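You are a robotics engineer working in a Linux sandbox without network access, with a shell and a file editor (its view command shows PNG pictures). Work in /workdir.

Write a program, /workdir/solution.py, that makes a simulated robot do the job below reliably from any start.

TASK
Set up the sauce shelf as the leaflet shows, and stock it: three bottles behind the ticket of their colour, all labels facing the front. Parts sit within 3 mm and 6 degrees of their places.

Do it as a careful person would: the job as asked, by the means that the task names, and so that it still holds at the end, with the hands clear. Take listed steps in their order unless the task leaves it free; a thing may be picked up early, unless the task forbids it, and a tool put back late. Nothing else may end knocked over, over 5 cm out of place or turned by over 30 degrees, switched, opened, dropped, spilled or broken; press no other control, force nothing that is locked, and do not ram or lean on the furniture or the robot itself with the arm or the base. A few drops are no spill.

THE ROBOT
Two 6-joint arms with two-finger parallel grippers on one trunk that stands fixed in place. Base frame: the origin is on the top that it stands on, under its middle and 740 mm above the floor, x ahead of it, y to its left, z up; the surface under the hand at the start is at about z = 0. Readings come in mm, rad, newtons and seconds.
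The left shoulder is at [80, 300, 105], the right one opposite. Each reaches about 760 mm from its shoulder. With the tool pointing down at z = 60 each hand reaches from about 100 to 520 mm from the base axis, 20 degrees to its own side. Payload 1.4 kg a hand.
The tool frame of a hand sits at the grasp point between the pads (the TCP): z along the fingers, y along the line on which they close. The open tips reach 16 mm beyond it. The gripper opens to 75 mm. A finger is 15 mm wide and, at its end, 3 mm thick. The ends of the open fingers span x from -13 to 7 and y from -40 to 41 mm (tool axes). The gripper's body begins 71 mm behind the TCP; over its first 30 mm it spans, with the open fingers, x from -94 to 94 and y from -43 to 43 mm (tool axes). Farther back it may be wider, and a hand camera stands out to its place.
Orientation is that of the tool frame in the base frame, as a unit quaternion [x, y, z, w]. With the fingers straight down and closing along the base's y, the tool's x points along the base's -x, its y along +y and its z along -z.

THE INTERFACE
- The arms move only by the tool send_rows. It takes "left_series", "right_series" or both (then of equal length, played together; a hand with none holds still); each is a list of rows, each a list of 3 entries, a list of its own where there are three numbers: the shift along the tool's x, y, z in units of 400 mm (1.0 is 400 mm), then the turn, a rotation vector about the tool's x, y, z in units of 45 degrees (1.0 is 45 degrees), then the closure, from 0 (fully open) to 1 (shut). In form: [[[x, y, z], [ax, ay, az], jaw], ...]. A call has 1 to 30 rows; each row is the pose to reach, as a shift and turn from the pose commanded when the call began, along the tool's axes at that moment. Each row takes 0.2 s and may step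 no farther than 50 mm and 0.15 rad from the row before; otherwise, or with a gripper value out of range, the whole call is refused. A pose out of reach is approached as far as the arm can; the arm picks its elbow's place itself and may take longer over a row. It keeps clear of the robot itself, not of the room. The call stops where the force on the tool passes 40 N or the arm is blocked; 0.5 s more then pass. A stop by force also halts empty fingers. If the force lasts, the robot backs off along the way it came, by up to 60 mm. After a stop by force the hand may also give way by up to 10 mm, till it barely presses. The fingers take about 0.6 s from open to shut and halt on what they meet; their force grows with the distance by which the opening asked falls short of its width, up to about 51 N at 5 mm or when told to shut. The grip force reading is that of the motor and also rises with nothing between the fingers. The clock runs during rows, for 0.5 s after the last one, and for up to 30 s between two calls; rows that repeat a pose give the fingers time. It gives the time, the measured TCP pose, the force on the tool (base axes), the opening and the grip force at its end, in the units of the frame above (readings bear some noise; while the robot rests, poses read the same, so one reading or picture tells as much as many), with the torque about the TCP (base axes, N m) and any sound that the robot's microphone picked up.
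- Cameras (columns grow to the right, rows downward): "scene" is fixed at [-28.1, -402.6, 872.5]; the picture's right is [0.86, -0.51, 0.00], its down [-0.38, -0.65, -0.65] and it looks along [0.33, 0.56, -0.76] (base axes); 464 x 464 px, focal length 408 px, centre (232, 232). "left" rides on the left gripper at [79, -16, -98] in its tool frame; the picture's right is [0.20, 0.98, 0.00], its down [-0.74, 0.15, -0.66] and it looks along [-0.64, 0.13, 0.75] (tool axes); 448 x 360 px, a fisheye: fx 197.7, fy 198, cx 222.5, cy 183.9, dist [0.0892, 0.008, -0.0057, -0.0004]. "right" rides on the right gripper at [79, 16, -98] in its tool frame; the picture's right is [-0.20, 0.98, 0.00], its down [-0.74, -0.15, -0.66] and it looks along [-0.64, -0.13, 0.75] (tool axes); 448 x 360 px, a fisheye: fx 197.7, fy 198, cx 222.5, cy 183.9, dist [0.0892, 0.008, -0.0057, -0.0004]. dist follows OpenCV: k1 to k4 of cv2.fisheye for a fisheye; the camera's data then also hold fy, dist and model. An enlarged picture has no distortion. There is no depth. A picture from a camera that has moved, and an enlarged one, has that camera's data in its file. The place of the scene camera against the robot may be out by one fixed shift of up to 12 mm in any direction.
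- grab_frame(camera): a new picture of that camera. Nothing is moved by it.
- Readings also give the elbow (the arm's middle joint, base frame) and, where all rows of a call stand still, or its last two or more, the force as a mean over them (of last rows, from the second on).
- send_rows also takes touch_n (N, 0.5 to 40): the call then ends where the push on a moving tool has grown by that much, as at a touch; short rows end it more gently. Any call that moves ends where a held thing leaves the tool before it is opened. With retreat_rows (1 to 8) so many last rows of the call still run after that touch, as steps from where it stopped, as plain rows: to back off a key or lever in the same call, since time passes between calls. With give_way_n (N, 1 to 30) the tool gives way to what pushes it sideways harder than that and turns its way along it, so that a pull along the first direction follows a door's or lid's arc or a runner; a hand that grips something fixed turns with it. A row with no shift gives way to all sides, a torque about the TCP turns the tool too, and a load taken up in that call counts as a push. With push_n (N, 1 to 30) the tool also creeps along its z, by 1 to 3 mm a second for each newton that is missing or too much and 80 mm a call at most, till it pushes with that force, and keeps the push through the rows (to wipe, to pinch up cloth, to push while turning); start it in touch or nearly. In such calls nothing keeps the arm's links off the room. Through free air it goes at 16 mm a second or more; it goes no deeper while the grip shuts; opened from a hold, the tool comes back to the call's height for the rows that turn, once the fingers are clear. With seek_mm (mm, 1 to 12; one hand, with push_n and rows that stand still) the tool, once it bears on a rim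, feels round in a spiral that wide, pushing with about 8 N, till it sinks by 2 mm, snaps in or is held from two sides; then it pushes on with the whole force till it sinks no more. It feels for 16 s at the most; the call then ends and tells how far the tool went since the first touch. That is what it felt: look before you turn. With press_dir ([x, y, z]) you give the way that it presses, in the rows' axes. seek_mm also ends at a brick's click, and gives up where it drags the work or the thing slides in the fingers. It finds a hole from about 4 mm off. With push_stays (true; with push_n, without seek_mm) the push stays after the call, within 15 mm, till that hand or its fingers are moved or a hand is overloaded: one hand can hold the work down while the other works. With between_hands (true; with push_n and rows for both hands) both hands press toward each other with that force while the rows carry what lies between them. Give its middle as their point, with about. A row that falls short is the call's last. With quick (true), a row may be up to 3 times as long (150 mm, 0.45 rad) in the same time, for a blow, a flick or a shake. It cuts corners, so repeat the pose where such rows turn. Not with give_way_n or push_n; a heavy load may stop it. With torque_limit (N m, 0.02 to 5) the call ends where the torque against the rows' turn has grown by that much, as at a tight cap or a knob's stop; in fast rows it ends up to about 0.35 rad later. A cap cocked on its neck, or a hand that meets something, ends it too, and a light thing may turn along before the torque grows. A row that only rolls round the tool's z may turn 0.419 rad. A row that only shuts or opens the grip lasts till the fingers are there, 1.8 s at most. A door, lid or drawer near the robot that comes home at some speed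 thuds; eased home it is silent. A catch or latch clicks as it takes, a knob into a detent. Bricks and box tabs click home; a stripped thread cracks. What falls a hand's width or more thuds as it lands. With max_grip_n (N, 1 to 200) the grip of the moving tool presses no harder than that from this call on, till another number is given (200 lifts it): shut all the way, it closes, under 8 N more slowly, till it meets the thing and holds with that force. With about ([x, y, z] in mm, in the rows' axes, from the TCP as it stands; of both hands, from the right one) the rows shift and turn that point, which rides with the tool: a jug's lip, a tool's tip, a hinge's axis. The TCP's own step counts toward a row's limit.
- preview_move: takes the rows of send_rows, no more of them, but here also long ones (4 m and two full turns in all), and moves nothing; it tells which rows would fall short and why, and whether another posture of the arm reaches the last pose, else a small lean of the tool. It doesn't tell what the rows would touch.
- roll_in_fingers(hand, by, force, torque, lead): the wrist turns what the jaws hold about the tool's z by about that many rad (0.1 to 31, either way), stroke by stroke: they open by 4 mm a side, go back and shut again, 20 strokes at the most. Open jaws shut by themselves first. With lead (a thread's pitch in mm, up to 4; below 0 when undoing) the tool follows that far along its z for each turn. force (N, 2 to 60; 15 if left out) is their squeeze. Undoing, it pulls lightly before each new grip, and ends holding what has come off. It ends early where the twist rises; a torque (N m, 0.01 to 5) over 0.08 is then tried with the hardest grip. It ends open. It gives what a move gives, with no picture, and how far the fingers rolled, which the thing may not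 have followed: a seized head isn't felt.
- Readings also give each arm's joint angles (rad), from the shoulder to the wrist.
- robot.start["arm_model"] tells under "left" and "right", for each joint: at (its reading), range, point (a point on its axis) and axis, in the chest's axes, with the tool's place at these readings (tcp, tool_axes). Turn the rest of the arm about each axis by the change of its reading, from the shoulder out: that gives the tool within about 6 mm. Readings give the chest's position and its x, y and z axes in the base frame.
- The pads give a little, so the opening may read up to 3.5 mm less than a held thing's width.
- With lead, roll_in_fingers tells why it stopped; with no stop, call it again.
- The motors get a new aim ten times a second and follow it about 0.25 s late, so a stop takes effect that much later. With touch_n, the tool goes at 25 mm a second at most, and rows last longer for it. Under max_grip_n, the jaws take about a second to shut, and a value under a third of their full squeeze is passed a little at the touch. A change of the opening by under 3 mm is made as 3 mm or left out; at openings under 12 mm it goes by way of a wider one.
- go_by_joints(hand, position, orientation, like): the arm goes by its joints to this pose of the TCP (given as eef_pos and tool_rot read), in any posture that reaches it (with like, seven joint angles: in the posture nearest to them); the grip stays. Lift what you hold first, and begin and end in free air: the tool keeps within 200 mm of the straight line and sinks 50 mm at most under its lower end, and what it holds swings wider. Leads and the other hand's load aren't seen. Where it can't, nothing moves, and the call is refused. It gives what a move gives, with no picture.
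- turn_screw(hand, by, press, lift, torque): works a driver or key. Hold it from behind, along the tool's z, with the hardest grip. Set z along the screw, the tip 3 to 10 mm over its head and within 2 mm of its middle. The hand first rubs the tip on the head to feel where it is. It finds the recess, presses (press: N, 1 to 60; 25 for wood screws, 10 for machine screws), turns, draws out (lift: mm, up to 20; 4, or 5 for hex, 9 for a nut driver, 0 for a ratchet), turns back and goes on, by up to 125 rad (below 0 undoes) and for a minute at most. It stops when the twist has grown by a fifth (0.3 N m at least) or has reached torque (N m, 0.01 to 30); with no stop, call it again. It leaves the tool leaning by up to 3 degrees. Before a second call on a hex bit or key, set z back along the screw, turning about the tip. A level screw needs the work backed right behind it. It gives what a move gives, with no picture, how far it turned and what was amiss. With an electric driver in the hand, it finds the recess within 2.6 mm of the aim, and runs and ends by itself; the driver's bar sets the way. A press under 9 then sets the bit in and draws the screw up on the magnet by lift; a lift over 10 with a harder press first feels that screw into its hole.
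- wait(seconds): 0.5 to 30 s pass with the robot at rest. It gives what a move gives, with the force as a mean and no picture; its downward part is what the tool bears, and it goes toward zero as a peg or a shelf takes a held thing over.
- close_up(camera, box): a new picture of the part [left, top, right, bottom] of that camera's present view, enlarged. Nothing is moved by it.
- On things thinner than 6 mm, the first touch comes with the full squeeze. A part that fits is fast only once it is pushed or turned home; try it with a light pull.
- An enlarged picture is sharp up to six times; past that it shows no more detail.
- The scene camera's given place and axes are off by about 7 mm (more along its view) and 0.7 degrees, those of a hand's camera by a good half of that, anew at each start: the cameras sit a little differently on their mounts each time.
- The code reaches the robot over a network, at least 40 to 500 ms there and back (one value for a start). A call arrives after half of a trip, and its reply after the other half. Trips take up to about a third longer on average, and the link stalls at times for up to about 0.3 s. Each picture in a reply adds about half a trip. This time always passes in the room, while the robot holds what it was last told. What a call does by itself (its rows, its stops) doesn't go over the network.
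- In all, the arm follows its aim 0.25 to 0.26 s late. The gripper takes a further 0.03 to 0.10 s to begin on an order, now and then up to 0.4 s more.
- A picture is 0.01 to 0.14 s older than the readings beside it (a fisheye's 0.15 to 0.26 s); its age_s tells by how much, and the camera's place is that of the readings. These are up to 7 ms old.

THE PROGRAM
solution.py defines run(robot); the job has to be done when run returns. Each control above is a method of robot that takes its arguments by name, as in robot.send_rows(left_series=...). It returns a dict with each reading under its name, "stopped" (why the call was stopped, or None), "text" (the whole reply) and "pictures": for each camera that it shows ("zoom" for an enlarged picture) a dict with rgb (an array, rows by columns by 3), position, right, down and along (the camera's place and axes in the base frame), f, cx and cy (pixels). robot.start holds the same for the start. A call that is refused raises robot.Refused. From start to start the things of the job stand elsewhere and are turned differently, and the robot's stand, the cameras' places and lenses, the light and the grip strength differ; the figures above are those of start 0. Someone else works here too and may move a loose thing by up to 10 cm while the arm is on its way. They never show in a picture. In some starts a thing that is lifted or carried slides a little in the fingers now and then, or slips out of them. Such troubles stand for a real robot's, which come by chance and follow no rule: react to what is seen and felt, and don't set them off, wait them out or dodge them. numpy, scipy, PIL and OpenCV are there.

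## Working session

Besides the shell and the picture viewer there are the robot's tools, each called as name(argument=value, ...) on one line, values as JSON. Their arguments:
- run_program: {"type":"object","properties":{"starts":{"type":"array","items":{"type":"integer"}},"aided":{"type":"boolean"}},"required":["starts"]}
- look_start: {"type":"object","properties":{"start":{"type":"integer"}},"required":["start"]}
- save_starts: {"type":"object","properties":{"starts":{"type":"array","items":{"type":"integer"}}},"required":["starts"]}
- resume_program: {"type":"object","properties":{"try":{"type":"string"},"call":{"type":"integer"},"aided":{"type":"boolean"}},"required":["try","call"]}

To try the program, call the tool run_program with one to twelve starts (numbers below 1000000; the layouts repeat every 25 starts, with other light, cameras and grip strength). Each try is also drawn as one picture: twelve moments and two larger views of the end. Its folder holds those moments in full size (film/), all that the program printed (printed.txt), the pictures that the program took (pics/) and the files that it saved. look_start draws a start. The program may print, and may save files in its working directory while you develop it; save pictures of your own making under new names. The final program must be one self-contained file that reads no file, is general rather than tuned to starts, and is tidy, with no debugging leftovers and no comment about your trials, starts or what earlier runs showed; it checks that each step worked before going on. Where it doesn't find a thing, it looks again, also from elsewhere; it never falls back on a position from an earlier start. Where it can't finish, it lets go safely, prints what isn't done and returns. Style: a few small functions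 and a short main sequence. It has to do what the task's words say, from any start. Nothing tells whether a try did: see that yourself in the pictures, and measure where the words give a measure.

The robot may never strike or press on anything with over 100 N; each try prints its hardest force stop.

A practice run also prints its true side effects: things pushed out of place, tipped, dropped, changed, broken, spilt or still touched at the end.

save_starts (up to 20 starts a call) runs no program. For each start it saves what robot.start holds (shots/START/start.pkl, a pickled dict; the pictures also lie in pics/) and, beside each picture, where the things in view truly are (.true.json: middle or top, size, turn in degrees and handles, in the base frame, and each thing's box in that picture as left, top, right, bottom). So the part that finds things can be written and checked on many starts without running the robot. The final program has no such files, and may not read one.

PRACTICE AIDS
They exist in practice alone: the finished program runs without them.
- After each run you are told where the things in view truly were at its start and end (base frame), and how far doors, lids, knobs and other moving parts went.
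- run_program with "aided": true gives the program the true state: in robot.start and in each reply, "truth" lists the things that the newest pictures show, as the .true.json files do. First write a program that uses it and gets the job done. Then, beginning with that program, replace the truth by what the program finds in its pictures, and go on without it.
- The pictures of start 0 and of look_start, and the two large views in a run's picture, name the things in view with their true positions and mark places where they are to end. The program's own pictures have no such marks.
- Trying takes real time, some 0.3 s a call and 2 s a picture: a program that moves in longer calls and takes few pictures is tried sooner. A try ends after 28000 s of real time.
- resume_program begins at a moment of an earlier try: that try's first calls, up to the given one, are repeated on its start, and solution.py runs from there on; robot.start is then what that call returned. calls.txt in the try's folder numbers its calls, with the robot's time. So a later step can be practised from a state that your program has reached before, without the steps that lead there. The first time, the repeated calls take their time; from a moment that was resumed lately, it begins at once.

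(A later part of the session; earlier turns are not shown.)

```bash
cd /workdir && cat src/shapes.py src/belief.py src/body.py
```

```text
from geo import *

# A shape has boxes (middle, half size, corner radius) that fill it, samples of its edges
# (point, direction, two face normals, kind) and spots (point, colour, weight) of known colour.
Shape = namedtuple("Shape", "name boxes edges spots")
SHARP, SMOOTH, RIM = 0, 1, 2
WHITE, WOOD, RED, DARK, GREEN, YELLOW, BENCH, HOLE = range(8)
UP = np.array([0.0, 0.0, 1.0])


def box(low, high, radius=0.0):
    return [*np.add(low, high) / 2, *np.subtract(high, low) / 2, radius]


def spots(colour, weight, xs, ys, zs):
    points = list(itertools.product(xs, ys, zs))
    return [[*p, colour, weight / len(points)] for p in points]


def edge(a, b, n1, n2, kind, step):
    length = norm(b - a)
    count = max(1, round(length / step))
    return [[*(a + (b - a) * (i + 0.5) / count), *(b - a) / length, *n1, *n2, kind] for i in range(count)]


def prism(corners, low, high, step, axes=np.eye(3)):
    """Edges of an anticlockwise outline that is drawn out along the third of the axes."""
    points, along = np.asarray(corners, float) @ axes[:2], axes[2]
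    sides = np.roll(points, -1, 0) - points
    normals = np.cross(sides / norm(sides)[:, None], along)
    rows = []
    for a, side, n, before in zip(points, sides, normals, np.roll(normals, 1, 0)):
        rows += edge(a + low * along, a + side + low * along, n, -along, SHARP, step)
        rows += edge(a + high * along, a + side + high * along, n, along, SHARP, step)
        if np.cross(before, n) @ along > 0:
            kind = SMOOTH if before @ n > 0.8 else SHARP
            rows += edge(a + low * along, a + high * along, before, n, kind, min(step, (high - low) / 2))
    return rows


def rectangle(x0, y0, x1, y1):
    return [(x0, y0), (x1, y0), (x1, y1), (x0, y1)]


def arc(x, y, radius, angles):
    return [(x + radius * np.cos(a), y + radius * np.sin(a)) for a in rad(angles)]


def slotted(name, x, y0, y1, top, slots, colours):
    """A block with slots (x, y, length, width) in its top."""
    edges = prism(rectangle(-x, y0, x, y1), 0, top, 9)
    for sx, sy, length, width in slots:
        rim = np.c_[rectangle(sx - length / 2, sy - width / 2, sx + length / 2, sy + width / 2), [top] * 4]
        for a, b in zip(rim, np.roll(rim, -1, 0)):
            edges += edge(a, b, UP, np.cross(b - a, UP) / norm(b - a), RIM, max(3.5, norm(b - a) / 10))
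    return Shape(name, np.array([box((-x, y0, 0), (x, y1, top))]), np.array(edges), np.array(colours))


UPRIGHT = np.array([[1.0, 0, 0], [0, 0, 1], [0, -1, 0]])


def plate(name, half, thick, height, tabs, tab_half, tab, colours, corner=0.0, rail=0.0):
    """An upright plate; its origin is in the middle of the edge that it rests on."""
    foot = [(x + dx * tab_half, -dz * tab) for x in tabs for dx, dz in ((-1, 0), (-1, 1), (1, 1), (1, 0))]
    top = [(half, height - rail), (-half, height - rail)]
    if corner:
        top = arc(half - corner, height - corner, corner, [0, 22, 45, 68, 90])
        top += [(-x, z) for x, z in top[::-1]]
    edges = prism([(-half, 0)] + foot + [(half, 0)] + top, -thick / 2, thick / 2, min(6, half / 8), UPRIGHT)
    edges = [e for e in edges if (e[2] > 3 - tab or not tab) and not (rail and e[2] >= height - rail)]
    if rail:
        edges += prism(rectangle(-half, height - rail, half, height), -2, 2, 6, UPRIGHT)
    boxes = [box((-half, -thick / 2, 0), (half, thick / 2, height))]
    boxes += [box((x - tab_half, -thick / 2, -tab), (x + tab_half, thick / 2, 0)) for x in tabs]
    return Shape(name, np.array(boxes), np.array(edges), np.array(colours))


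def wedged(shape, rise, tip):
    """A plate with a wedge on its top."""
    half, thick, top = shape.boxes[0, 3:6] * [1, 1, 2]
    edges = [e for e in shape.edges if e[2] < top - 0.1]
    for face in np.array([(0, -1, 0), (0, 1, 0)]):
        slope = (rise * face + (thick - tip) * UP) / np.hypot(rise, thick - tip)
        for middle, *rest in ((thick * face + top * UP, face, slope, SMOOTH), (tip * face + (top + rise) * UP, slope, UP, SHARP)):
            edges += edge(middle - (half, 0, 0), middle + (half, 0, 0), *rest, 6)
    return shape._replace(edges=np.array(edges), boxes=np.vstack([shape.boxes, box((-half, -tip, top), (half, tip, top + rise))]))


def ticket(name, colour):
    return plate(name + " ticket", 24, 3, 34, [0], 12, 12, spots(colour, 1, (-18, -9, 0, 9, 18), [0], [31]), corner=3)


def bottle(name, colour):
    around = np.arange(0, 360, 12)
    body = [e for e in prism(arc(0, 0, 25, around), 20, 70, 10) if e[12] == SMOOTH]
    edges = body + prism(arc(0, 0, CAP_RADIUS, around), 103, 118.3, 4)
    colours = spots(colour, 1, (-10, 0, 10), (-10, 0, 10), [118]) + spots(RED, 0.3, [0], [0], (76, 84))
    colours += [[x, y, 118, colour, -0.08] for x, y in arc(0, 0, 27, np.arange(0, 360, 30))]
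    boxes = [box((-r, -r, low), (r, r, high), r) for r, low, high in ((25, 0, 84), (22, 84, 96), (CAP_RADIUS, 96, 118))]
    return Shape(name + " bottle", np.array(boxes), np.array(edges), np.array(colours))


def leaflet():
    slope = pose(R=turn(0, -LEAFLET_LEAN))
    edges = prism(rectangle(-210, 0, 210, 297), -1, 1, 15, UPRIGHT @ slope[:3, :3].T)
    printed = spots(WHITE, 1, np.linspace(-200, 200, 9), [0], (10, 135, 288))
    printed += spots(WHITE, 0.5, (-200, -100, 48, 200), [0], (40, 100, 170))
    printed += spots(GREEN, 0.2, [92], [0], (45, 70, 95)) + spots(YELLOW, 0.2, [124], [0], (45, 70, 95))
    colours = [[*at(slope, s[:3]), *s[3:]] for s in printed]
    colours += spots(WHITE, -1, np.linspace(-200, 200, 9), [-14], [0])
    colours += spots(BENCH, 0.3, (-228, 228), (5, 25), [0])
    steps = np.linspace(0, 297, 11)[:, None] * slope[:3, 2]
    boxes = [box((-212, a[1], 0), (212, 200, b[2])) for a, b in zip(steps, steps[1:])]
    return Shape("leaflet", np.array(boxes), np.array(edges), np.array(colours))


CAP_RADIUS, LEAFLET_LEAN = 18.7, rad(35)
DECK_TOP, RACK_TOP, HOLDER_TOP, BOARD_TOP, POCKET = 36.0, 31.0, 19.0, 150.0, 14.0
LANES = {"green": -64.0, "yellow": 0.0, "black": 64.0}
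HUES = {"green": GREEN, "yellow": YELLOW, "black": DARK}
DIVIDER_X, DIVIDER_Y, BOARD_Y, FENCE_Y, TICKET_Y = (-96.0, -32.0, 32.0, 96.0), 7.5, 88.7, -73.0, -92.3
ROWS_Y = (58.5, 7.0, -44.5)
IN_RACK = {"divider": (-112.0, -78.0, -44.0, -10.0), "fence": 24.5, "header": 65.5, "board": 109.5}
IN_HOLDER = (-78.0, 0.0, 78.0)

DECK_SLOTS = ([(x, DIVIDER_Y + y, 4, 15) for x in DIVIDER_X for y in (-50, 50)]
              + [(x, y, *size) for x in (-64, 64) for y, size in ((BOARD_Y, (33, 6)), (FENCE_Y, (17, 4)))]
              + [(x, TICKET_Y, 25, 4) for x in LANES.values()])
DECK = slotted("deck", 110, -102.5, 102.5, DECK_TOP, DECK_SLOTS,
               spots(WHITE, 1, (-103, -50, 0, 50, 103), (-82, -20, 30, 96), [DECK_TOP])
               + spots(WHITE, -0.4, (-124, 124), (-80, -30, 30, 80), [DECK_TOP])
               + spots(WHITE, -0.4, (-90, -30, 30, 90), (-116, 116), [DECK_TOP])
               + [[x, y, DECK_TOP, HOLE, 0.06] for x, y, _, _ in DECK_SLOTS])
RACK = slotted("rack", 109.3, -126, 125, RACK_TOP,
               [(x, y, 15, 4) for x in (-50, 50) for y in IN_RACK["divider"]]
               + [(x, IN_RACK[part], *size) for x in (-64, 64) for part, size in (("fence", (17, 4)), ("board", (33, 6)))]
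               + [(0, IN_RACK["header"], 205, 13)],
               spots(WOOD, 1, (-102, 102), (-118, -80, -40, 0, 88, 118), [RACK_TOP])
               + spots(WOOD, 0.3, (-50, 0, 50), [-120], [RACK_TOP])
               + spots(WOOD, -0.5, (-135, 135), (-110, -50, 10, 70), [16])
               + spots(WOOD, -0.3, (-80, 0, 80), [-150], [16]))
HOLDER = slotted("holder", 105.5, -16, 16, HOLDER_TOP, [(x, 0, 25, 4) for x in IN_HOLDER],
                 spots(WOOD, 1, (-100, -45, -33, 33, 45, 100), (-9, 0, 9), [HOLDER_TOP])
                 + spots(BENCH, 0.6, (-100, -39, 39, 100), (-40, 40), [10])
                 + spots(BENCH, 0.3, (-120, 120), [0], [10]))
DIVIDER = plate("divider", 76, 3, 46, (-50, 50), 7, 12, spots(DARK, 0.2, (-65, -30, 0, 30, 65), [0], (15, 35)), corner=10)
FENCE = plate("fence", 100, 3, 40, (-64, 64), 8, 12, spots(RED, 0.2, (-90, -45, 0, 45, 90), [0], [38]), rail=5)
BOARD = wedged(plate("board", 97, 5, BOARD_TOP - 4, (-64, 64), 16, 24, spots(BENCH, -0.3, (-85, 0, 85), [0], (60, 135))), 4, 1)
HEADER = plate("header", 102, 12, 50, [], 0, 0, spots(RED, 0.5, (-92, -45, 0, 45, 92), [0], [48]))
TICKETS = {name: ticket(name, colour) for name, colour in HUES.items()}
ANY_TICKET = plate("ticket", 24, 3, 34, [0], 12, 12, spots(WOOD, -0.3, (-15, 0, 15), [0], [28]) + spots(BENCH, -0.3, (-15, 0, 15), [0], [28]), corner=3)
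BOTTLES = {name: bottle(name, colour) for name, colour in HUES.items()}
LEAFLET = leaflet()
WEIGHTS = {"divider": 0.3, "fence": 0.3, "board": 1.2, "header": 0.8, **{b.name: 2.5 for b in BOTTLES.values()}}
from shapes import *


def spread(mm, degrees):
    return np.r_[np.broadcast_to(mm, 3), rad(np.broadcast_to(degrees, 3))]


class Belief:
    """One Kalman filter for all that is uncertain: joint errors, camera mounts and the things' poses."""

    def __init__(self):
        self.x, self.P = np.zeros(0), np.zeros((0, 0))

    def add(self, sigma):
        part = slice(len(self.x), len(self.x) + len(sigma))
        self.x, self.P = np.pad(self.x, (0, len(sigma))), np.pad(self.P, (0, len(sigma)))
        self.fade(part, 0.0, sigma)
        return part

    def fade(self, part, keep, sigma):
        """Keeps this share of what is known of a part, and adds new doubt: spreads, or a root of a covariance."""
        sigma = np.diag(sigma) if np.ndim(sigma) == 1 else sigma
        self.x[part] *= keep
        self.P[part] *= keep
        self.P[:, part] *= keep
        self.P[part, part] += sigma @ sigma.T

    def between(self, viewer, thing):
        """The thing's pose in the viewer's frame, and its twist per unit of the state."""
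        T = thing.T
        return inv(viewer.T) @ T, adjoint(inv(T)) @ (thing.screws() - viewer.screws())

    def update(self, viewer, thing, C, H, b):
        """Takes in a measurement: information H and gradient b of the pose near C."""
        start = self.x.copy()
        for _ in range(3):
            now, A = self.between(viewer, thing)
            off = untwist(inv(C) @ now) + A @ (start - self.x)
            gain = self.P @ A.T @ np.linalg.inv(np.eye(6) + H @ A @ self.P @ A.T)
            self.x = start + gain @ (b - H @ off)
        self.P = self.P - gain @ H @ A @ self.P
        self.P = (self.P + self.P.T) / 2

    def surprise(self, viewer, thing, C, H, b):
        """How unlikely such a measurement is, as a chi-square."""
        now, A = self.between(viewer, thing)
        pull = b - H @ untwist(inv(C) @ now)
        return pull @ np.linalg.solve(H + H @ A @ self.P @ A.T @ H + 1e-6 * np.eye(6), pull)

    def pin(self, viewer, thing, C, rows):
        """Takes in that the thing is at C as far as these rows, each over its spread, see its twist."""
        self.update(viewer, thing, C, rows.T @ rows, np.zeros(6))


class Frame:
    """A pose on a parent frame (None is the bench), with a correction kept in the belief."""

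    def __init__(self, belief, parent, local, sigma, shape=None):
        self.belief, self.shape, self.part = belief, shape, belief.add(sigma)
        self.parent, self.local = parent, local
        self.labelled, self.checked, self.done, self.home = False, False, False, None
        self.relays = self.placings = self.setbacks = 0

    def put(self, parent, local, sigma):
        self.parent, self.local = parent, local
        self.belief.fade(self.part, 0.0, sigma)

    def doubt(self, sigma):
        self.belief.fade(self.part, 1.0, sigma)

    def move_onto(self, parent):
        """Lets it ride on another frame from now on."""
        change = np.eye(len(self.belief.x))
        local, change[self.part] = self.belief.between(parent, self)
        self.parent, self.local = parent, local
        self.belief.x[self.part], self.belief.P = 0, change @ self.belief.P @ change.T

    @property
    def on_parent(self):
        return self.local @ twist(self.belief.x[self.part])

    @property
    def T(self):
        return self.parent.T @ self.on_parent if self.parent else self.on_parent

    def screws(self):
        S = self.parent.screws() if self.parent else np.zeros((6, len(self.belief.x)))
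        S[:, self.part] = adjoint(self.T)
        S[:3, self.part][:, :3] = (self.parent.T @ self.local if self.parent else self.local)[:3, :3]
        return S
from sight import *

PLAY = np.array([0.003, 0.003, 0.003, 0.004, 0.004, 0.004])
JITTER = np.array([0.001, 0.0006, 0.0006, 0.0008, 0.0015, 0.001])


def finger_balls():
    """Spheres (x, y from the pad's face, z, radius) that fill one finger."""
    rows = []
    for h in (-14, -7, 0, 8, 17, 28, 40, 52, 62):
        r = np.interp(h, (-16, 0, 40, 55), (1.6, 3, 7, 14))
        far = np.interp(h, (-16, 28, 47, 55), (-4, -45, -70, -93))
        rows += [(x, r, -h, r) for x in np.linspace(8 - r, far + r, max(2, round((8 - far) / max(9, 1.7 * r))))]
    return np.array(rows)


FINGER = finger_balls()
PALM = np.array([(x, y, -82, 15) for x in (-80, -55, -29, -3) for y in (-30, -10, 10, 30)])
NECK = np.array([(-44, 0, -h, 31) for h in (112, 140, 168)])
BRACKET = np.array([(89, 18, -111, 19), (62, 11, -122, 14), (36, 6, -127, 13), (8, 2, -127, 14)])
LINKS = ((0, 1, 6, 40), (1, 2, 6, 38), (2, 3, 2, 36), (3, 4, 2, 37))
GROUPS = np.cumsum([len(FINGER)] * 2 + [len(PALM), len(NECK), len(BRACKET)] + [n for _, _, n, _ in LINKS[:-1]])


def balls(side, q, gap):
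    """Centres and radii of spheres that fill the arm and its gripper."""
    T, points = chain(side, q)
    finger, mirror = FINGER + [0, gap / 2, 0, 0], np.array([1, -1, 1, 1])
    hand = np.vstack([finger, finger * mirror, PALM, NECK, BRACKET * mirror if side == "left" else BRACKET])
    centres, radii = [carry(T, hand[:, :3])], [hand[:, 3]]
    for a, b, count, radius in LINKS:
        share = np.arange(1, count + 1)[:, None] / count
        centres.append(points[..., a, None, :] * (1 - share) + points[..., b, None, :] * share)
        radii.append(np.full(count, radius))
    return np.concatenate(centres, -2), np.concatenate(radii)


def camera_pose(data):
    axes = Rotation.from_matrix(np.array([data["right"], data["down"], data["along"]]).T)
    return pose(data["position"], axes.as_matrix())


class Arm:
    """What is known of one arm: its readings and, from the belief, where it truly is."""

    def __init__(self, belief, side, start):
        self.belief, self.side, self.held, self.grasp = belief, side, None, None
        self.offset, self.play = belief.add(rad([0.6, 0.6, 0.7, 2.8, 2.3, 2.3])), belief.add(PLAY)
        self.base = belief.add(np.full(3, 3.0))
        # The readings are about right for the TCP straight ahead, whatever the wrist's errors.
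        ahead = ik(side, pose(BASE[side] + [340, 0, 120], DOWN))[0]
        self.lever = -DOWN @ jacobian(side, ahead)[:3] * [0, 0, 0, 1, 1, 1]
        self.read = joints_of(side, start[side + "_joint angles"])
        self.command, self.opening = self.read, 75.0
        self.take(start)
        mount = inv(fk(side, self.read)) @ camera_pose(start["pictures"][side])
        self.camera = Frame(belief, self, mount, spread(5, 0.45))

    def take(self, reply):
        read = joints_of(self.side, reply[self.side + "_joint angles"])
        moved = abs(read - self.read).max()
        if moved > 0.0015:
            keep = np.exp(-moved / 0.25)
            self.belief.fade(self.play, keep, np.hypot(PLAY * np.sqrt(1 - keep ** 2), JITTER))
            self.belief.fade(self.offset, 1.0, np.full(6, 0.0008 * np.sqrt(moved)))
        self.read, self.gap = read, reply[self.side + "_finger_gap"]

    @property
    def error(self):
        return self.belief.x[self.offset] + self.belief.x[self.play]

    @property
    def q(self):
        return self.read + self.error

    @property
    def shift(self):
        return self.belief.x[self.base] + self.lever @ self.belief.x[self.offset]

    @property
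    def T(self):
        return self.fk(self.q)

    def fk(self, q):
        return pose(self.shift) @ fk(self.side, q)

    def ik(self, T):
        q, margin = ik(self.side, pose(-self.shift) @ T)
        read = q - self.belief.x[self.offset]
        return q, np.minimum(margin + 0.04, np.minimum(read - LOW, HIGH - read).min(-1))

    def balls(self, q, gap):
        centres, radii = balls(self.side, q, gap)
        return centres + self.shift, radii

    def screws(self):
        S = np.zeros((6, len(self.belief.x)))
        S[:, self.offset] = S[:, self.play] = adjoint(self.T) @ jacobian(self.side, self.q)
        S[:3, self.offset] += self.lever
        S[:3, self.base] = np.eye(3)
        return S


SEATED = spread((0.4, 0.4, 0.2), (1.5, 0.1, 0.3))


def on_bench(mm, degrees):
    return spread((mm, mm, 1.5), (0.15, 0.15, degrees))


class Cell:
    """The work cell as far as it is known, and the cameras that tell about it."""

    def __init__(self, robot):
        self.robot, self.belief, self.rng = robot, Belief(), np.random.default_rng(1)
        self.arms = {side: Arm(self.belief, side, robot.start) for side in BASE}
        self.cameras = {side: arm.camera for side, arm in self.arms.items()}
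        self.cameras["scene"] = Frame(self.belief, None, camera_pose(robot.start["pictures"]["scene"]), spread(10, 0.8))
        for camera in self.cameras.values():
            camera.white = np.full(3, 200.0)
        self.lenses = {name: Picture(robot.start["pictures"][name], camera) for name, camera in self.cameras.items()}
        self.things, self.bounds, self.deck = [], {}, None

    def add(self, shape, parent, local, sigma):
        self.things.append(Frame(self.belief, parent, local, sigma, shape))
        return self.things[-1]

    def take(self, reply):
        for arm in self.arms.values():
            arm.take(reply)
        return reply

    def snap(self, name, box=None):
        reply = self.robot.grab_frame(camera=name) if box is None else self.robot.close_up(camera=name, box=box)
        picture = Picture(reply["pictures"][name if box is None else "zoom"], self.cameras[name])
        picture.name, picture.read = name, self.arms[name].read if name in self.arms else None
        for side, arm in self.arms.items():
            picture.mask(BASE[side] + np.array([[0, 0, 20], [0, 0, 110]]), np.array([60.0, 60.0]))
            centres, radii = arm.balls(arm.q, arm.gap)
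            for i, group in enumerate(np.split(np.arange(len(radii)), GROUPS)):
                if i < 4 if side == name else not arm.held:
                    picture.mask(centres[group], radii[group] + (1.5 if side == name else 10))
        return picture

    def zoom(self, name, points):
        """A picture that is enlarged as far as it can be with these points in it."""
        lens = self.lenses[name]
        uv, size = lens.project(carry(inv(lens.camera.T), points)), np.array(lens.rgb.shape[1::-1])
        low, high = np.clip(uv.min(0) - 12, 0, size - 60), np.clip(uv.max(0) + 12, 60, size)
        side = max(*(high - low), 76)
        corner = np.clip((low + high - side) / 2, 0, size - side).astype(int)
        return self.snap(name, [*corner.tolist(), *(corner + int(side)).tolist()] if side < 300 else None)

    def other(self, arm):
        return next(other for other in self.arms.values() if other is not arm)

    def remove(self, thing):
        self.things = [t for t in self.things if t not in self.family(thing)]

    def named(self, *words):
        return [t for t in self.things if any(word in t.shape.name for word in words)]

    def family(self, thing):
        """A thing and all that sits on it."""
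        return [thing] + [t for child in self.things if child.parent is thing for t in self.family(child)]

    def spots_of(self, thing):
        return np.vstack([np.c_[carry(inv(thing.T) @ t.T, t.shape.spots[:, :3]), t.shape.spots[:, 3:]]
                          for t in self.family(thing)])

    def match(self, picture, thing, whole=False, slack=np.zeros((6, 6))):
        """Looks for a thing, or for it and all on it, near where it is believed to be."""
        C, A = self.belief.between(picture.camera, thing)
        doubt = root(A @ self.belief.P @ A.T + np.diag(spread(0.5, 0.1) ** 2) + slack @ slack.T)
        back = inv(thing.T)
        around = {t: back @ t.T for t in self.things}
        S = self.spots_of(thing)
        S, starts = S[picture.shows(picture.project(carry(C, S[:, :3])))], [(C, doubt)]
        if norm(doubt[:3]).max() > 7:
            starts += [(C, doubt / 2)] + [match_colours(picture, S, C, doubt, self.rng) for _ in range(len(S) > 12)]
        matches = [match_edges(picture, self.family(thing) if whole else [thing], *start, around, self.rng) for start in starts]
        return max(matches, key=lambda match: match.share * match.count ** 0.2)

    def locate(self, picture, thing, whole=False, slack=None, share=0.6, count=20):
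        """Refines the belief by a thing's edges in a new picture; tells whether they fit, or None if too few show to say.

        With slack, a root of a covariance, the thing may have shifted since it was last seen."""
        match = self.match(picture, thing, whole)
        if slack is not None:
            shifted = self.match(picture, thing, whole, slack)
            match = shifted if shifted.share > match.share + 0.03 and shifted.count >= count else match
        if match.count < count or match.share < share - 0.1 * ramp(match.count, 100, 300):
            return False if match.count > 2.5 * count else None
        if slack is not None:
            thing.doubt(slack * (1.0 if self.belief.surprise(picture.camera, thing, *match[:3]) > 10 else 0.1))
        self.belief.update(picture.camera, thing, match.C, match.H, match.b)
        picture.T = picture.camera.T
        return True
```

```bash
cd /workdir/tmp && (time timeout 500 python mock.py 0) 2>&1 | tail -30
```

```text
The shelf is set up and stocked.
0 D.99Ll20x0.99 D.99Ll10x0.99 D.99Ll10x0.99 D.99Ll10x0.99 B.71Ll10x-29z95.71 H.76Ll40x-61>Rl70x0.84 H.00Rl70x-0.84 F.99Ll20x0.99 T.96Ll-0x0.70 T.96Ll-0x0.70 T.95Ll10x0.66 B.93Ll45.93 B.92Ll50.92 B.88Ll30>Ll45.93 B.93Ll45.93 B.93Rl45.93 B.89Ll30.98 B.84Ll45.93 B.85Rl40.55 B.71Rl50.51 B.88Rl60>Ll40.57 B.89Ll30.59 calls 326 rows 2379 pics 164 [42.46  0.13] 78s

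real	1m22.838s
user	1m23.825s
sys	0m1.333s
```

```bash
cd /workdir && cat src/plan.py src/room.py
```

```text
from survey import *

# A place is a pose on a parent (None is the bench). Grasps are poses of the tool on a thing, each with
# the width between the pads and the poses that the tool can back off to. A way is a list of poses
# that lead into a place, in its axes. A hold is a grasp at one place, and a leg joins two holds.
Place = namedtuple("Place", "parent local")
Grasp = namedtuple("Grasp", "tool width exits merit")
Hold = namedtuple("Hold", "ease arm grasp place outside way")
Leg = namedtuple("Leg", "pick put")


def kind(thing):
    return thing.shape.name.split()[-1]


def opening_for(thing, grasp, letting_go):
    return grasp.width + (7.0 if letting_go else 15.0) + 10 * (thing.shape is BOARD)


def feet_of(thing):
    """The points with which a thing first meets its place."""
    boxes = thing.shape.boxes
    boxes = boxes[boxes[:, 2] - boxes[:, 5] < (boxes[:, 2] - boxes[:, 5]).min() + 1]
    return np.vstack([boxes[:, :3] + boxes[:, 3:6] * (side, 0, -1) for side in (-1, 1)])


def depth_at(thing, place):
    """How deep a thing sits in what it stands on."""
    if kind(thing) == "header" and place.parent:
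        return POCKET if place.parent.shape is BOARD else RACK_TOP - place.local[2, 3]
    return -feet_of(thing)[0, 2]


def place_of(thing):
    return Place(thing.parent, thing.on_parent)


def pose_of(place):
    return place.parent.T @ place.local if place.parent else place.local


def trial_grasps(shape):
    """Rows of x, z, heading, lean, width and merit."""
    if is_round(shape):
        return [(0, 114, heading, lean, 2 * CAP_RADIUS, 1 - abs(lean - 25) / 300)
                for heading in range(0, 360, 10) for lean in (-30, -20, -10, 0, 10, 20, 30, 35, 40, 45, 50, 60)]
    half, thick, top = shape.boxes[0, 3:6] * [1, 2, 2]
    depths = {"header": (1, 6, 14, 26), "board": (6, 26, 51, 81, 106, 121)}.get(shape.name, (7,))
    by_faces = [(x * half, top - depth, heading, lean, thick, 1 - 0.3 * abs(x) - abs(lean - 15) / 400)
                for x in (-0.88, -0.6, -0.3, 0, 0.3, 0.6, 0.88) if abs(x) * half < half - 10
                for depth in depths for heading in (0, 180) for lean in range(-60, 101, 10)]
    by_edges = [(0, top - depth, heading, lean, 2 * half, 0.4 + depth / 100)
                for depth in (0, 6) for heading in (-90, 90) for lean in (-10, 0, 10, 20)]
    return by_faces + by_edges * ("ticket" in shape.name)


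def exit_along(shape, tool, direction):
    """Where the open hand is clear of a thing after moving that way, if it is not in its own way."""
    poses = pose(np.outer(np.arange(0.0, 125, 10), direction)) @ tool
    hand = np.vstack([PALM, BRACKET * [1, 0, 1, 1]])
    free = (distances(carry(poses, hand[:, :3]), np.eye(4), shape.boxes) - hand[:, 3]).min(1) > 8
    clear = distances(carry(poses, FINGER[:, :3] * [1, 0, 1]), np.eye(4), shape.boxes).min(1) > 10
    clear[:3] = False
    return poses[clear.argmax()] if clear.any() and free[:clear.argmax() + 1].all() else None


def grasps_for(shape):
    """The grasps in which the pads lie well on a thing and the rest of the hand is clear of it."""
    grasps = []
    for x, z, heading, lean, width, merit in trial_grasps(shape):
        tool = pose((x, 0, z), tool_axes(rad(heading), rad(lean)))
        exits = [exit_along(shape, tool, direction) for direction in (-tool[:3, 2], UP, (np.sign(x), 0, 0.2))]
        exits = [T for T in exits if T is not None]
        if exits and distances(at(tool, (0, 0, 8))[None], np.eye(4), shape.boxes) < 1:
            grasps.append(Grasp(tool, width, np.array((exits * 3)[:3]), merit))
    return grasps


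GRASPS = {shape.name: grasps_for(shape) for shape in (DIVIDER, FENCE, BOARD, HEADER, *TICKETS.values(), *BOTTLES.values())}


def load_room(cell, thing, poses):
    """How far a thing at each of these poses stays from the others."""
    points = carry(poses, outline(thing.shape))
    solids = [(t.T, t.shape.boxes) for t in cell.things if t is not thing] + list(cell.bounds.values())
    return np.min([distances(points, T, boxes).min(-1) for T, boxes in solids
                   if (abs(carry(inv(T), poses[:, :3, 3])[:, None] - boxes[:, :3]) < boxes[:, 3:6] + 220).all(2).any()]
                  + [np.full(len(poses), 99.0)], 0)


def way_of(thing, steps):
    """Poses from rows of how far a thing's foot is to the back and up, and how many degrees it leans."""
    foot, steps = pose(feet_of(thing).mean(0)), np.array(steps, float)
    return foot @ pose(np.c_[0 * steps[:, 0], steps[:, :2]], turn(0, rad(steps[:, 2]))) @ inv(foot)


def ways_to(cell, thing, place):
    """The ways into or out of a place that the thing fits through, each with its merit."""
    depth, parent = depth_at(thing, place), place.parent.shape.name if place.parent else None
    aside = {"board": 14, "fence": -10, "ticket": -5, "header": -16}.get(kind(thing), 0) * np.sign(place.local[0, 0])
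    if is_round(thing.shape) and parent:
        ways = [(merit - abs(tilt) / 60, [(-ahead - 15, 66, tilt), (-ahead, 55, tilt * (ahead > 20)),
                                          (-ahead, 10, tilt * ahead / 200), (-min(ahead, 4), 9, 0)])
                for merit, ahead in ((1.0, 24), (0.93, 48), (0.85, 95), (0.6, -1)) for tilt in (0, -12, 12)
                if place.local[1, 3] - ahead > ROWS_Y[-1] - 6]
    elif is_round(thing.shape):
        ways = [(1.0, [(0, 140, 0), (0, 14, 0)]), (0.9, [(0, 24, 0), (0, 14, 0)])]
    elif parent is None:
        return [(1.0, np.array([np.eye(4)] * 2))]
    else:
        ways = [(merit, [(aside * (parent != "rack"), depth + up, 0), (0, depth + min(up - 1, 14), 0)])
                for merit, up in ((1.0, 50), (0.96, 24), (0.88, 9))]
        # Tabs that are nearly out of their slots have room to lean.
        ways += [(0.9 - abs(tilt) / 25, [(0, depth + 11, 1.5 * tilt), (0, depth + 3, tilt), (0, depth - 7, 0.4 * tilt), (0, depth - 14, 0.1 * tilt)])
                 for tilt in (-7, -3.5, -2, 2, 3.5, 7) if thing.shape is BOARD and (parent == "rack" or tilt * place.local[0, 0] < 3)]
    ways = [(merit, way_of(thing, [*steps, (0, 0, 0)])) for merit, steps in ways]
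    least, checked = -3.5 if is_round(thing.shape) else 0.5, 2 if thing.shape is BOARD else -1
    return [(merit, way) for merit, way in ways if load_room(cell, thing, pose_of(place) @ way[:checked]).min() > least]


def reach_ease(arm, tools, exact=True):
    """How well the arm gets to tool poses; for exact work it should not be nearly straight."""
    Q, margin = arm.ik(tools)
    return np.minimum(ramp(margin, -0.02, 0.14), ramp(Q[..., 2], 0.5, 1.25).clip(0.12)) if exact else ramp(margin, -0.02, 0.06)


def holds_at(cell, thing, place, arm, grasps, letting_go, other_at=None):
    """For each grasp, how easily the hand gets at a thing in a place and moves it in or out."""
    T, ways, holds = pose_of(place), ways_to(cell, thing, place), []
    for _, alike in itertools.groupby(grasps, lambda grasp: grasp.width):
        alike = list(alike)
        tools, exits = np.array([g.tool for g in alike]), np.array([g.exits for g in alike]).swapaxes(0, 1)
        room = Room(cell, arm, opening_for(thing, alike[0], letting_go), skip=[thing],
                    other_at=PARKED[cell.other(arm).side] if other_at is None else other_at)
        best = [Hold(0.0, arm, grasp, place, None, None) for grasp in alike]

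        def ease_of(poses, so_far, exact):
            ease = np.minimum(so_far, reach_ease(arm, T @ poses, exact))
            ease[ease > 0] = np.minimum(ease[ease > 0], ramp(room(arm.ik(T @ poses[ease > 0])[0]), -2.0, 4.0))
            return ease

        for merit, way in ways:
            ease = np.array([merit * hold.grasp.merit > hold.ease for hold in best], float)
            for i, step in enumerate(way[::-1]):
                ease = ease_of(step @ tools, ease, i == 0 and way[0, 2, 2] > 0.9999)
            outside = pose(exits[..., :3, 3], way[0, :3, :3] @ exits[..., :3, :3])
            outs = np.array([ease_of(poses, ease, False) * (1 - 0.02 * i) for i, poses in enumerate(outside)])
            best = [max(hold, Hold(merit * hold.grasp.merit * outs[out, i], arm, hold.grasp, place, outside[out, i], way),
                        key=lambda hold: hold.ease) for i, (hold, out) in enumerate(zip(best, outs.argmax(0)))]
        holds += best
    return holds


def joints_at(hold, step):
    return hold.arm.ik(pose_of(hold.place) @ hold.way[step] @ hold.grasp.tool)[0]


def worth(legs):
    """How promising a plan is: every hold should be easy, the last above all, and the ways few and short."""
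    ease = np.sqrt(np.prod([hold.ease for leg in legs for hold in leg]) * legs[-1].put.ease) * 0.7 ** (len(legs) - 1)
    return ease and ease * (1 - sum(way_length(*(joints_at(hold, 0) for hold in leg)) for leg in legs) / 9000)


def has_route(cell, thing, leg):
    """Whether the arm can get from where the thing has been lifted to where it starts down."""
    arm, grasp = leg.pick.arm, leg.pick.grasp
    room = Room(cell, arm, grasp.width, Load(thing.shape, inv(grasp.tool)), [thing], PARKED[cell.other(arm).side])
    return route(room, *(joints_at(hold, 0) for hold in leg), cell.rng, (250,)) is not None


def some_of(cell, holds, count):
    """A varied choice among the better holds."""
    eases = np.array([hold.ease for hold in holds])
    return [holds[i] for i in sorted(np.argsort(-eases * cell.rng.uniform(0, 1, len(holds)) ** 2)[:count]) if eases[i] > 0]


def also_at(cell, thing, place, holds, letting_go, other_at=None):
    """The grasps of these holds at another place: pairs of the hold there and the hold that it came from."""
    return [pair for arm, own in ((arm, [h for h in holds if h.arm is arm]) for arm in cell.arms.values()) if own
            for pair in zip(holds_at(cell, thing, place, arm, [h.grasp for h in own], letting_go, other_at), own)]


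def best_at(cell, thing, place, holds, letting_go, other_at=None, luck=0.1):
    pairs = also_at(cell, thing, place, holds, letting_go, other_at)
    return max(pairs, key=lambda pair: pair[0].ease * pair[1].ease * cell.rng.uniform(1 - luck, 1))


def halfway_places(cell, thing):
    """Where a grasp could be changed: the bench for a bottle, a free slot for a ticket, else the air."""
    if kind(thing) == "ticket":
        slots = [(cell.holder, x, 0, HOLDER_TOP) for x in IN_HOLDER] + [(cell.deck, x, TICKET_Y, DECK_TOP) for x in LANES.values()]
        return [Place(parent, flat(x, y, yaw, z)) for parent, x, y, z in slots for yaw in (0, np.pi)
                if all(norm(at(parent.T, (x, y, z)) - t.T[:3, 3]) > 20 for t in cell.named("ticket") if t is not thing)]
    if is_round(thing.shape):
        spots = np.array([*itertools.product(np.arange(130, 520, 30.0), np.arange(-330, 560, 30.0), [0]), thing.T[:3, 3] * [1, 1, 0]])
        spots, tilts = spots[~taken_by(cell, 45, thing)(spots)], [0]
    else:
        spots, tilts = np.array(list(itertools.product((230, 300, 370), (-120, -40, 40, 120), (130, 170, 220)))), (-25, 0, 25)
    turns = (turn(2, rad(np.arange(0, 360, 15)))[:, None] @ turn(1, rad(tilts))).reshape(-1, 3, 3)
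    return [Place(None, T) for T in pose(spots[:, None], turns).reshape(-1, 4, 4)]


def relays(cell, thing, picks, puts):
    """Pairs of legs with a change of grasp between them."""
    picks, puts, places, found = some_of(cell, picks, 40), some_of(cell, puts, 40), halfway_places(cell, thing), []
    poses, in_air = np.array([pose_of(place) for place in places]), kind(thing) not in ("bottle", "ticket")
    promise = np.prod([np.max([h.ease * h.grasp.merit * reach_ease(h.arm, poses @ h.grasp.tool)
                               * reach_ease(h.arm, raised(poses @ h.grasp.tool, 50), False) for h in holds], 0)
                       for holds in (picks, puts)], 0)
    order = np.argsort(-promise * (cell.rng.uniform(0.8, 1, len(poses)) - norm(poses[:, :2, 3] - thing.T[:2, 3]) / 3000))[:1200]
    if in_air:
        order = order[load_room(cell, thing, poses[order]) > 35]
    for i in order[:70]:
        put, pick = best_at(cell, thing, places[i], picks, True, luck=0.8 if in_air else 0.1)
        if put.ease:
            onward = best_at(cell, thing, places[i], puts, False, joints_at(put, -1) if in_air else None)
            if in_air and onward[0].ease:
                put, _ = best_at(cell, thing, places[i], [pick], True, joints_at(onward[0], -1))
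            found.append([Leg(pick, put), Leg(*onward)])
        if sum(worth(legs) > 0.45 * promise.max() ** 0.75 for legs in found) > 3:
            break
    return found


def first_with_route(cell, thing, options, least=0.0):
    options = sorted((legs for legs in options if worth(legs) > least), key=worth, reverse=True)
    return next((legs for legs in options[:3] + options[3::6][:4] if all(has_route(cell, thing, leg) for leg in legs)), [])


def present_hold(arm):
    """The hold that an arm has on its load, which may have slid since it was taken."""
    tool, grasp = inv(arm.held.on_parent), arm.grasp
    grasp = grasp._replace(tool=tool, exits=tool @ inv(grasp.tool) @ grasp.exits)
    return Hold(1.0, arm, grasp, Place(None, arm.held.T), None, np.array([np.eye(4)] * 2))


def plan(cell, thing, places, may_relay=True, luck=0.0):
    """The legs that bring a thing to one of the places; none if no way is found. Luck varies the choice."""
    grasps = [g._replace(merit=g.merit * cell.rng.uniform(1 - luck, 1)) for g in GRASPS[thing.shape.name]]

    def holds(place, letting_go):
        return [h for arm in cell.arms.values() for h in holds_at(cell, thing, place, arm, grasps, letting_go) if h.ease]

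    picks = [present_hold(thing.parent)] if isinstance(thing.parent, Arm) else holds(place_of(thing), False)
    legs = first_with_route(cell, thing, [[Leg(pick, put)] for place in places for put, pick in also_at(cell, thing, place, picks, True)])
    least = worth(legs) * 0.5 ** thing.setbacks if legs else 0.0
    if not may_relay or least > 0.5:
        return legs
    sides = [(picks, [hold for place in places for hold in holds(place, True)])]
    if kind(thing) not in ("bottle", "ticket"):
        sides = [([h for h in picks if h.arm is arm], [h for h in sides[0][1] if h.arm is not arm]) for arm in cell.arms.values()]
    for these, those in sides:
        if these and those and 0.55 * max(hold.ease for hold in these) ** 0.5 * max(hold.ease for hold in those) > least:
            better = first_with_route(cell, thing, relays(cell, thing, these, those), least)
            legs, least = (better, worth(better)) if better else (legs, least)
    return legs
from label import *

# For each sphere of an arm: the room that it needs, and how much any further room counts.
SIZES = np.diff([0, *GROUPS, GROUPS[-1] + LINKS[-1][2]])
NEED, WORTH = np.repeat([[2, 2, 8, 10, 8, 14, 14, 12, 12], [1, 1, 1, 1, 1, 6, 2, 1, 1]], SIZES, 1)
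FAR, APART = 25.0, 34.0
SWING = np.array([400.0, 400.0, 350.0, 220.0, 180.0, 120.0])
RAISED = ((-0.3, 1.47, 1.42), (0.0, 1.15, 1.45), (0.25, 0.95, 1.45), (-0.2, 1.15, 1.45), (-0.6, 1.9, 1.45), (-0.65, 2.25, 1.4))
Load = namedtuple("Load", "shape in_hand")


def from_boxes(local, half, radius):
    """How far points, given from the middles of boxes, lie from them."""
    out = abs(local) - half
    side = norm(np.maximum(out[..., :2] + radius[..., None], 0)) - radius
    return np.hypot(np.maximum(side, 0), np.maximum(out[..., 2], 0))


def distances(points, T, boxes):
    """How far points lie from the nearest of the boxes at pose T."""
    return from_boxes(carry(inv(T), points)[..., None, :] - boxes[:, :3], boxes[:, 3:6], boxes[:, 6]).min(-1)


def from_segment(points, a, b):
    along = (b - a)[..., None, :]
    points = points - a[..., None, :]
    share = np.clip((points * along).sum(-1) / (along * along).sum(-1), 0, 1)
    return norm(points - share[..., None] * along)


def is_round(shape):
    return shape.boxes[0, 6] > 0


def outline(shape):
    """Some points on a shape's edges, or round its rims."""
    if is_round(shape):
        return np.array([(x, y, z) for r, z in ((25, 0), (25, 28), (25, 56), (25, 84), (CAP_RADIUS, 118))
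                         for x, y in arc(0, 0, r, np.arange(0, 360, 30))])
    points = shape.edges[:, :3]
    return points[np.unique(np.round(points / 16), axis=0, return_index=True)[1]]


def with_slide(points):
    """The points of a load, and its lowest ones once more, as if it had slid down in the fingers."""
    return np.vstack([points, points[points[:, 2] < points[:, 2].min() + 14] - 10 * UP])


def arm_boxes(arm, q):
    """An arm as an obstacle to the other one."""
    centres, radii = arm.balls(q, arm.opening)
    keep = np.r_[0:GROUPS[1]:5, GROUPS[1]:len(radii)]
    radii = radii[keep] + np.where(keep < GROUPS[1], 14, APART)
    return np.eye(4), np.c_[centres[keep], radii, radii, 0.85 * radii, radii]


class Room:
    """Tells how much room an arm has to spare in the cell as it is now."""

    def __init__(self, cell, arm, gap, load=None, skip=(), other_at=None):
        self.arm, self.gap, self.load = arm, gap, load
        self.points = carry(load.in_hand, with_slide(outline(load.shape))) if load else np.zeros((0, 3))
        other = cell.other(arm)
        solids = [(t.T, t.shape.boxes) for t in cell.things if t not in skip and t is not arm.held]
        solids += [*cell.bounds.values(), arm_boxes(other, other.q if other_at is None else other_at)]
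        self.axes = np.vstack([np.tile(T[:3, :3], (len(boxes), 1, 1)) for T, boxes in solids])
        self.middle = np.vstack([carry(T, boxes[:, :3]) for T, boxes in solids])
        self.size = np.vstack([boxes[:, 3:] for _, boxes in solids])
        self.reach = (abs(self.axes) @ self.size[:, :3, None])[..., 0] + FAR

    def __call__(self, Q):
        return np.concatenate([np.zeros(0)] + [self.spare(Q[i:i + 40]) for i in range(0, len(Q), 40)])

    def spare(self, Q):
        centres, radii = self.arm.balls(Q, self.gap)
        centres = np.concatenate([centres, carry(self.arm.fk(Q), self.points)], 1)
        radii, worth = np.pad(radii + NEED, (0, len(self.points))), np.r_[WORTH, np.ones(len(self.points))]
        room = np.minimum(centres[..., 2] - radii, FAR)
        low, high = centres.min(0) - radii[:, None], centres.max(0) + radii[:, None]
        ball, solid = (abs((low + high)[:, None] / 2 - self.middle) < (high - low)[:, None] / 2 + self.reach).all(2).nonzero()
        if len(ball):
            local = (centres[:, ball].swapaxes(0, 1) - self.middle[solid, None]) @ self.axes[solid]
            far = from_boxes(local, self.size[solid, None, :3], self.size[solid, 3:]) - radii[ball, None]
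            balls_near, first = np.unique(ball, return_index=True)
            room[:, balls_near] = np.minimum(room[:, balls_near], np.minimum.reduceat(far, first).T)
        own, hand = chain(self.arm.side, Q)[1], np.r_[:GROUPS[4], len(NEED):len(radii)]
        for a, b, radius in ((own[:, 0] * [1, 1, 0], own[:, 0], 50), (own[:, 0], own[:, 1], 45)):
            room[:, hand] = np.minimum(room[:, hand], from_segment(centres[:, hand], a, b) - radii[hand] - radius)
        return (room * worth).min(1)


def way_length(a, b):
    return norm((a - b) * SWING)


def route(room, start, end, rng, efforts=(250, 500, 1000)):
    """Joint positions that lead from start to end with room to spare, or None."""
    arm, ends = room.arm, np.array([start, end])
    at_ends = np.minimum(room(ends) - 1.5, 4.0)

    def free(Q):
        fits = room(Q) >= np.minimum((at_ends + 0.15 * way_length(Q[:, None], ends)).min(1), 18.0)
        if room.load:
            upright = (arm.fk(np.vstack([ends, Q])) @ room.load.in_hand)[:, 2, 2]
            fits &= upright[2:] > min(0.75, upright[:2].min() - 0.1)
        return fits

    def joined(a, b):
        Q = np.linspace(a, b, int(way_length(a, b) / 10) + 2)
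        return free(Q[1::5]).all() and free(Q).all()

    if joined(start, end):
        return [end]
    first = arm.fk(start)
    line = [first @ twist(untwist(inv(first) @ arm.fk(end)) * share) for share in np.linspace(0, 1, 7)]
    line = arm.ik(np.array([raised(T, height) for T in line for height in (0, 40, 90)]))[0]
    over = [np.r_[q[0], posture + arm.error[1:4], q[4:]] for q in np.linspace(start, end, 4) for posture in RAISED]
    for count in efforts:
        along = np.clip(rng.uniform(-0.5, 1.5, (count, 1)), 0, 1)
        noise = rng.normal([0, -0.7, -0.1, 0.2, 0, 0], 0.8, (count, 6)) * rng.uniform(0.04, 0.5, (count, 1))
        nodes = np.clip(start + along * (end - start) + noise, LOW + 0.06 + arm.error, HIGH - 0.06 + arm.error)
        nodes = np.vstack([line, over, nodes])
        nodes = nodes[(arm.ik(arm.fk(nodes))[1] > 0.03) & (abs(arm.ik(arm.fk(nodes))[0] - nodes) < 0.01).all(1)]
        nodes = np.vstack([ends, nodes[free(nodes)][:20 + count // 4]])
        cost, known = way_length(nodes[:, None], nodes) + 40, set()
        for _ in range(count):
            before = dijkstra(csr_matrix(cost), indices=0, return_predecessors=True)[1]
            if before[1] < 0:
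                break
            path = [1]
            while path[0]:
                path.insert(0, before[path[0]])
            for i, j in zip(path, path[1:]):
                if (i, j) not in known and not joined(nodes[i], nodes[j]):
                    cost[i, j] = cost[j, i] = 0
                    for k in (i, j):
                        cost[k] *= 1.2 ** (k > 1)
                    break
                known.add((i, j))
            else:
                return list(nodes[path[1:]])
    return None
```

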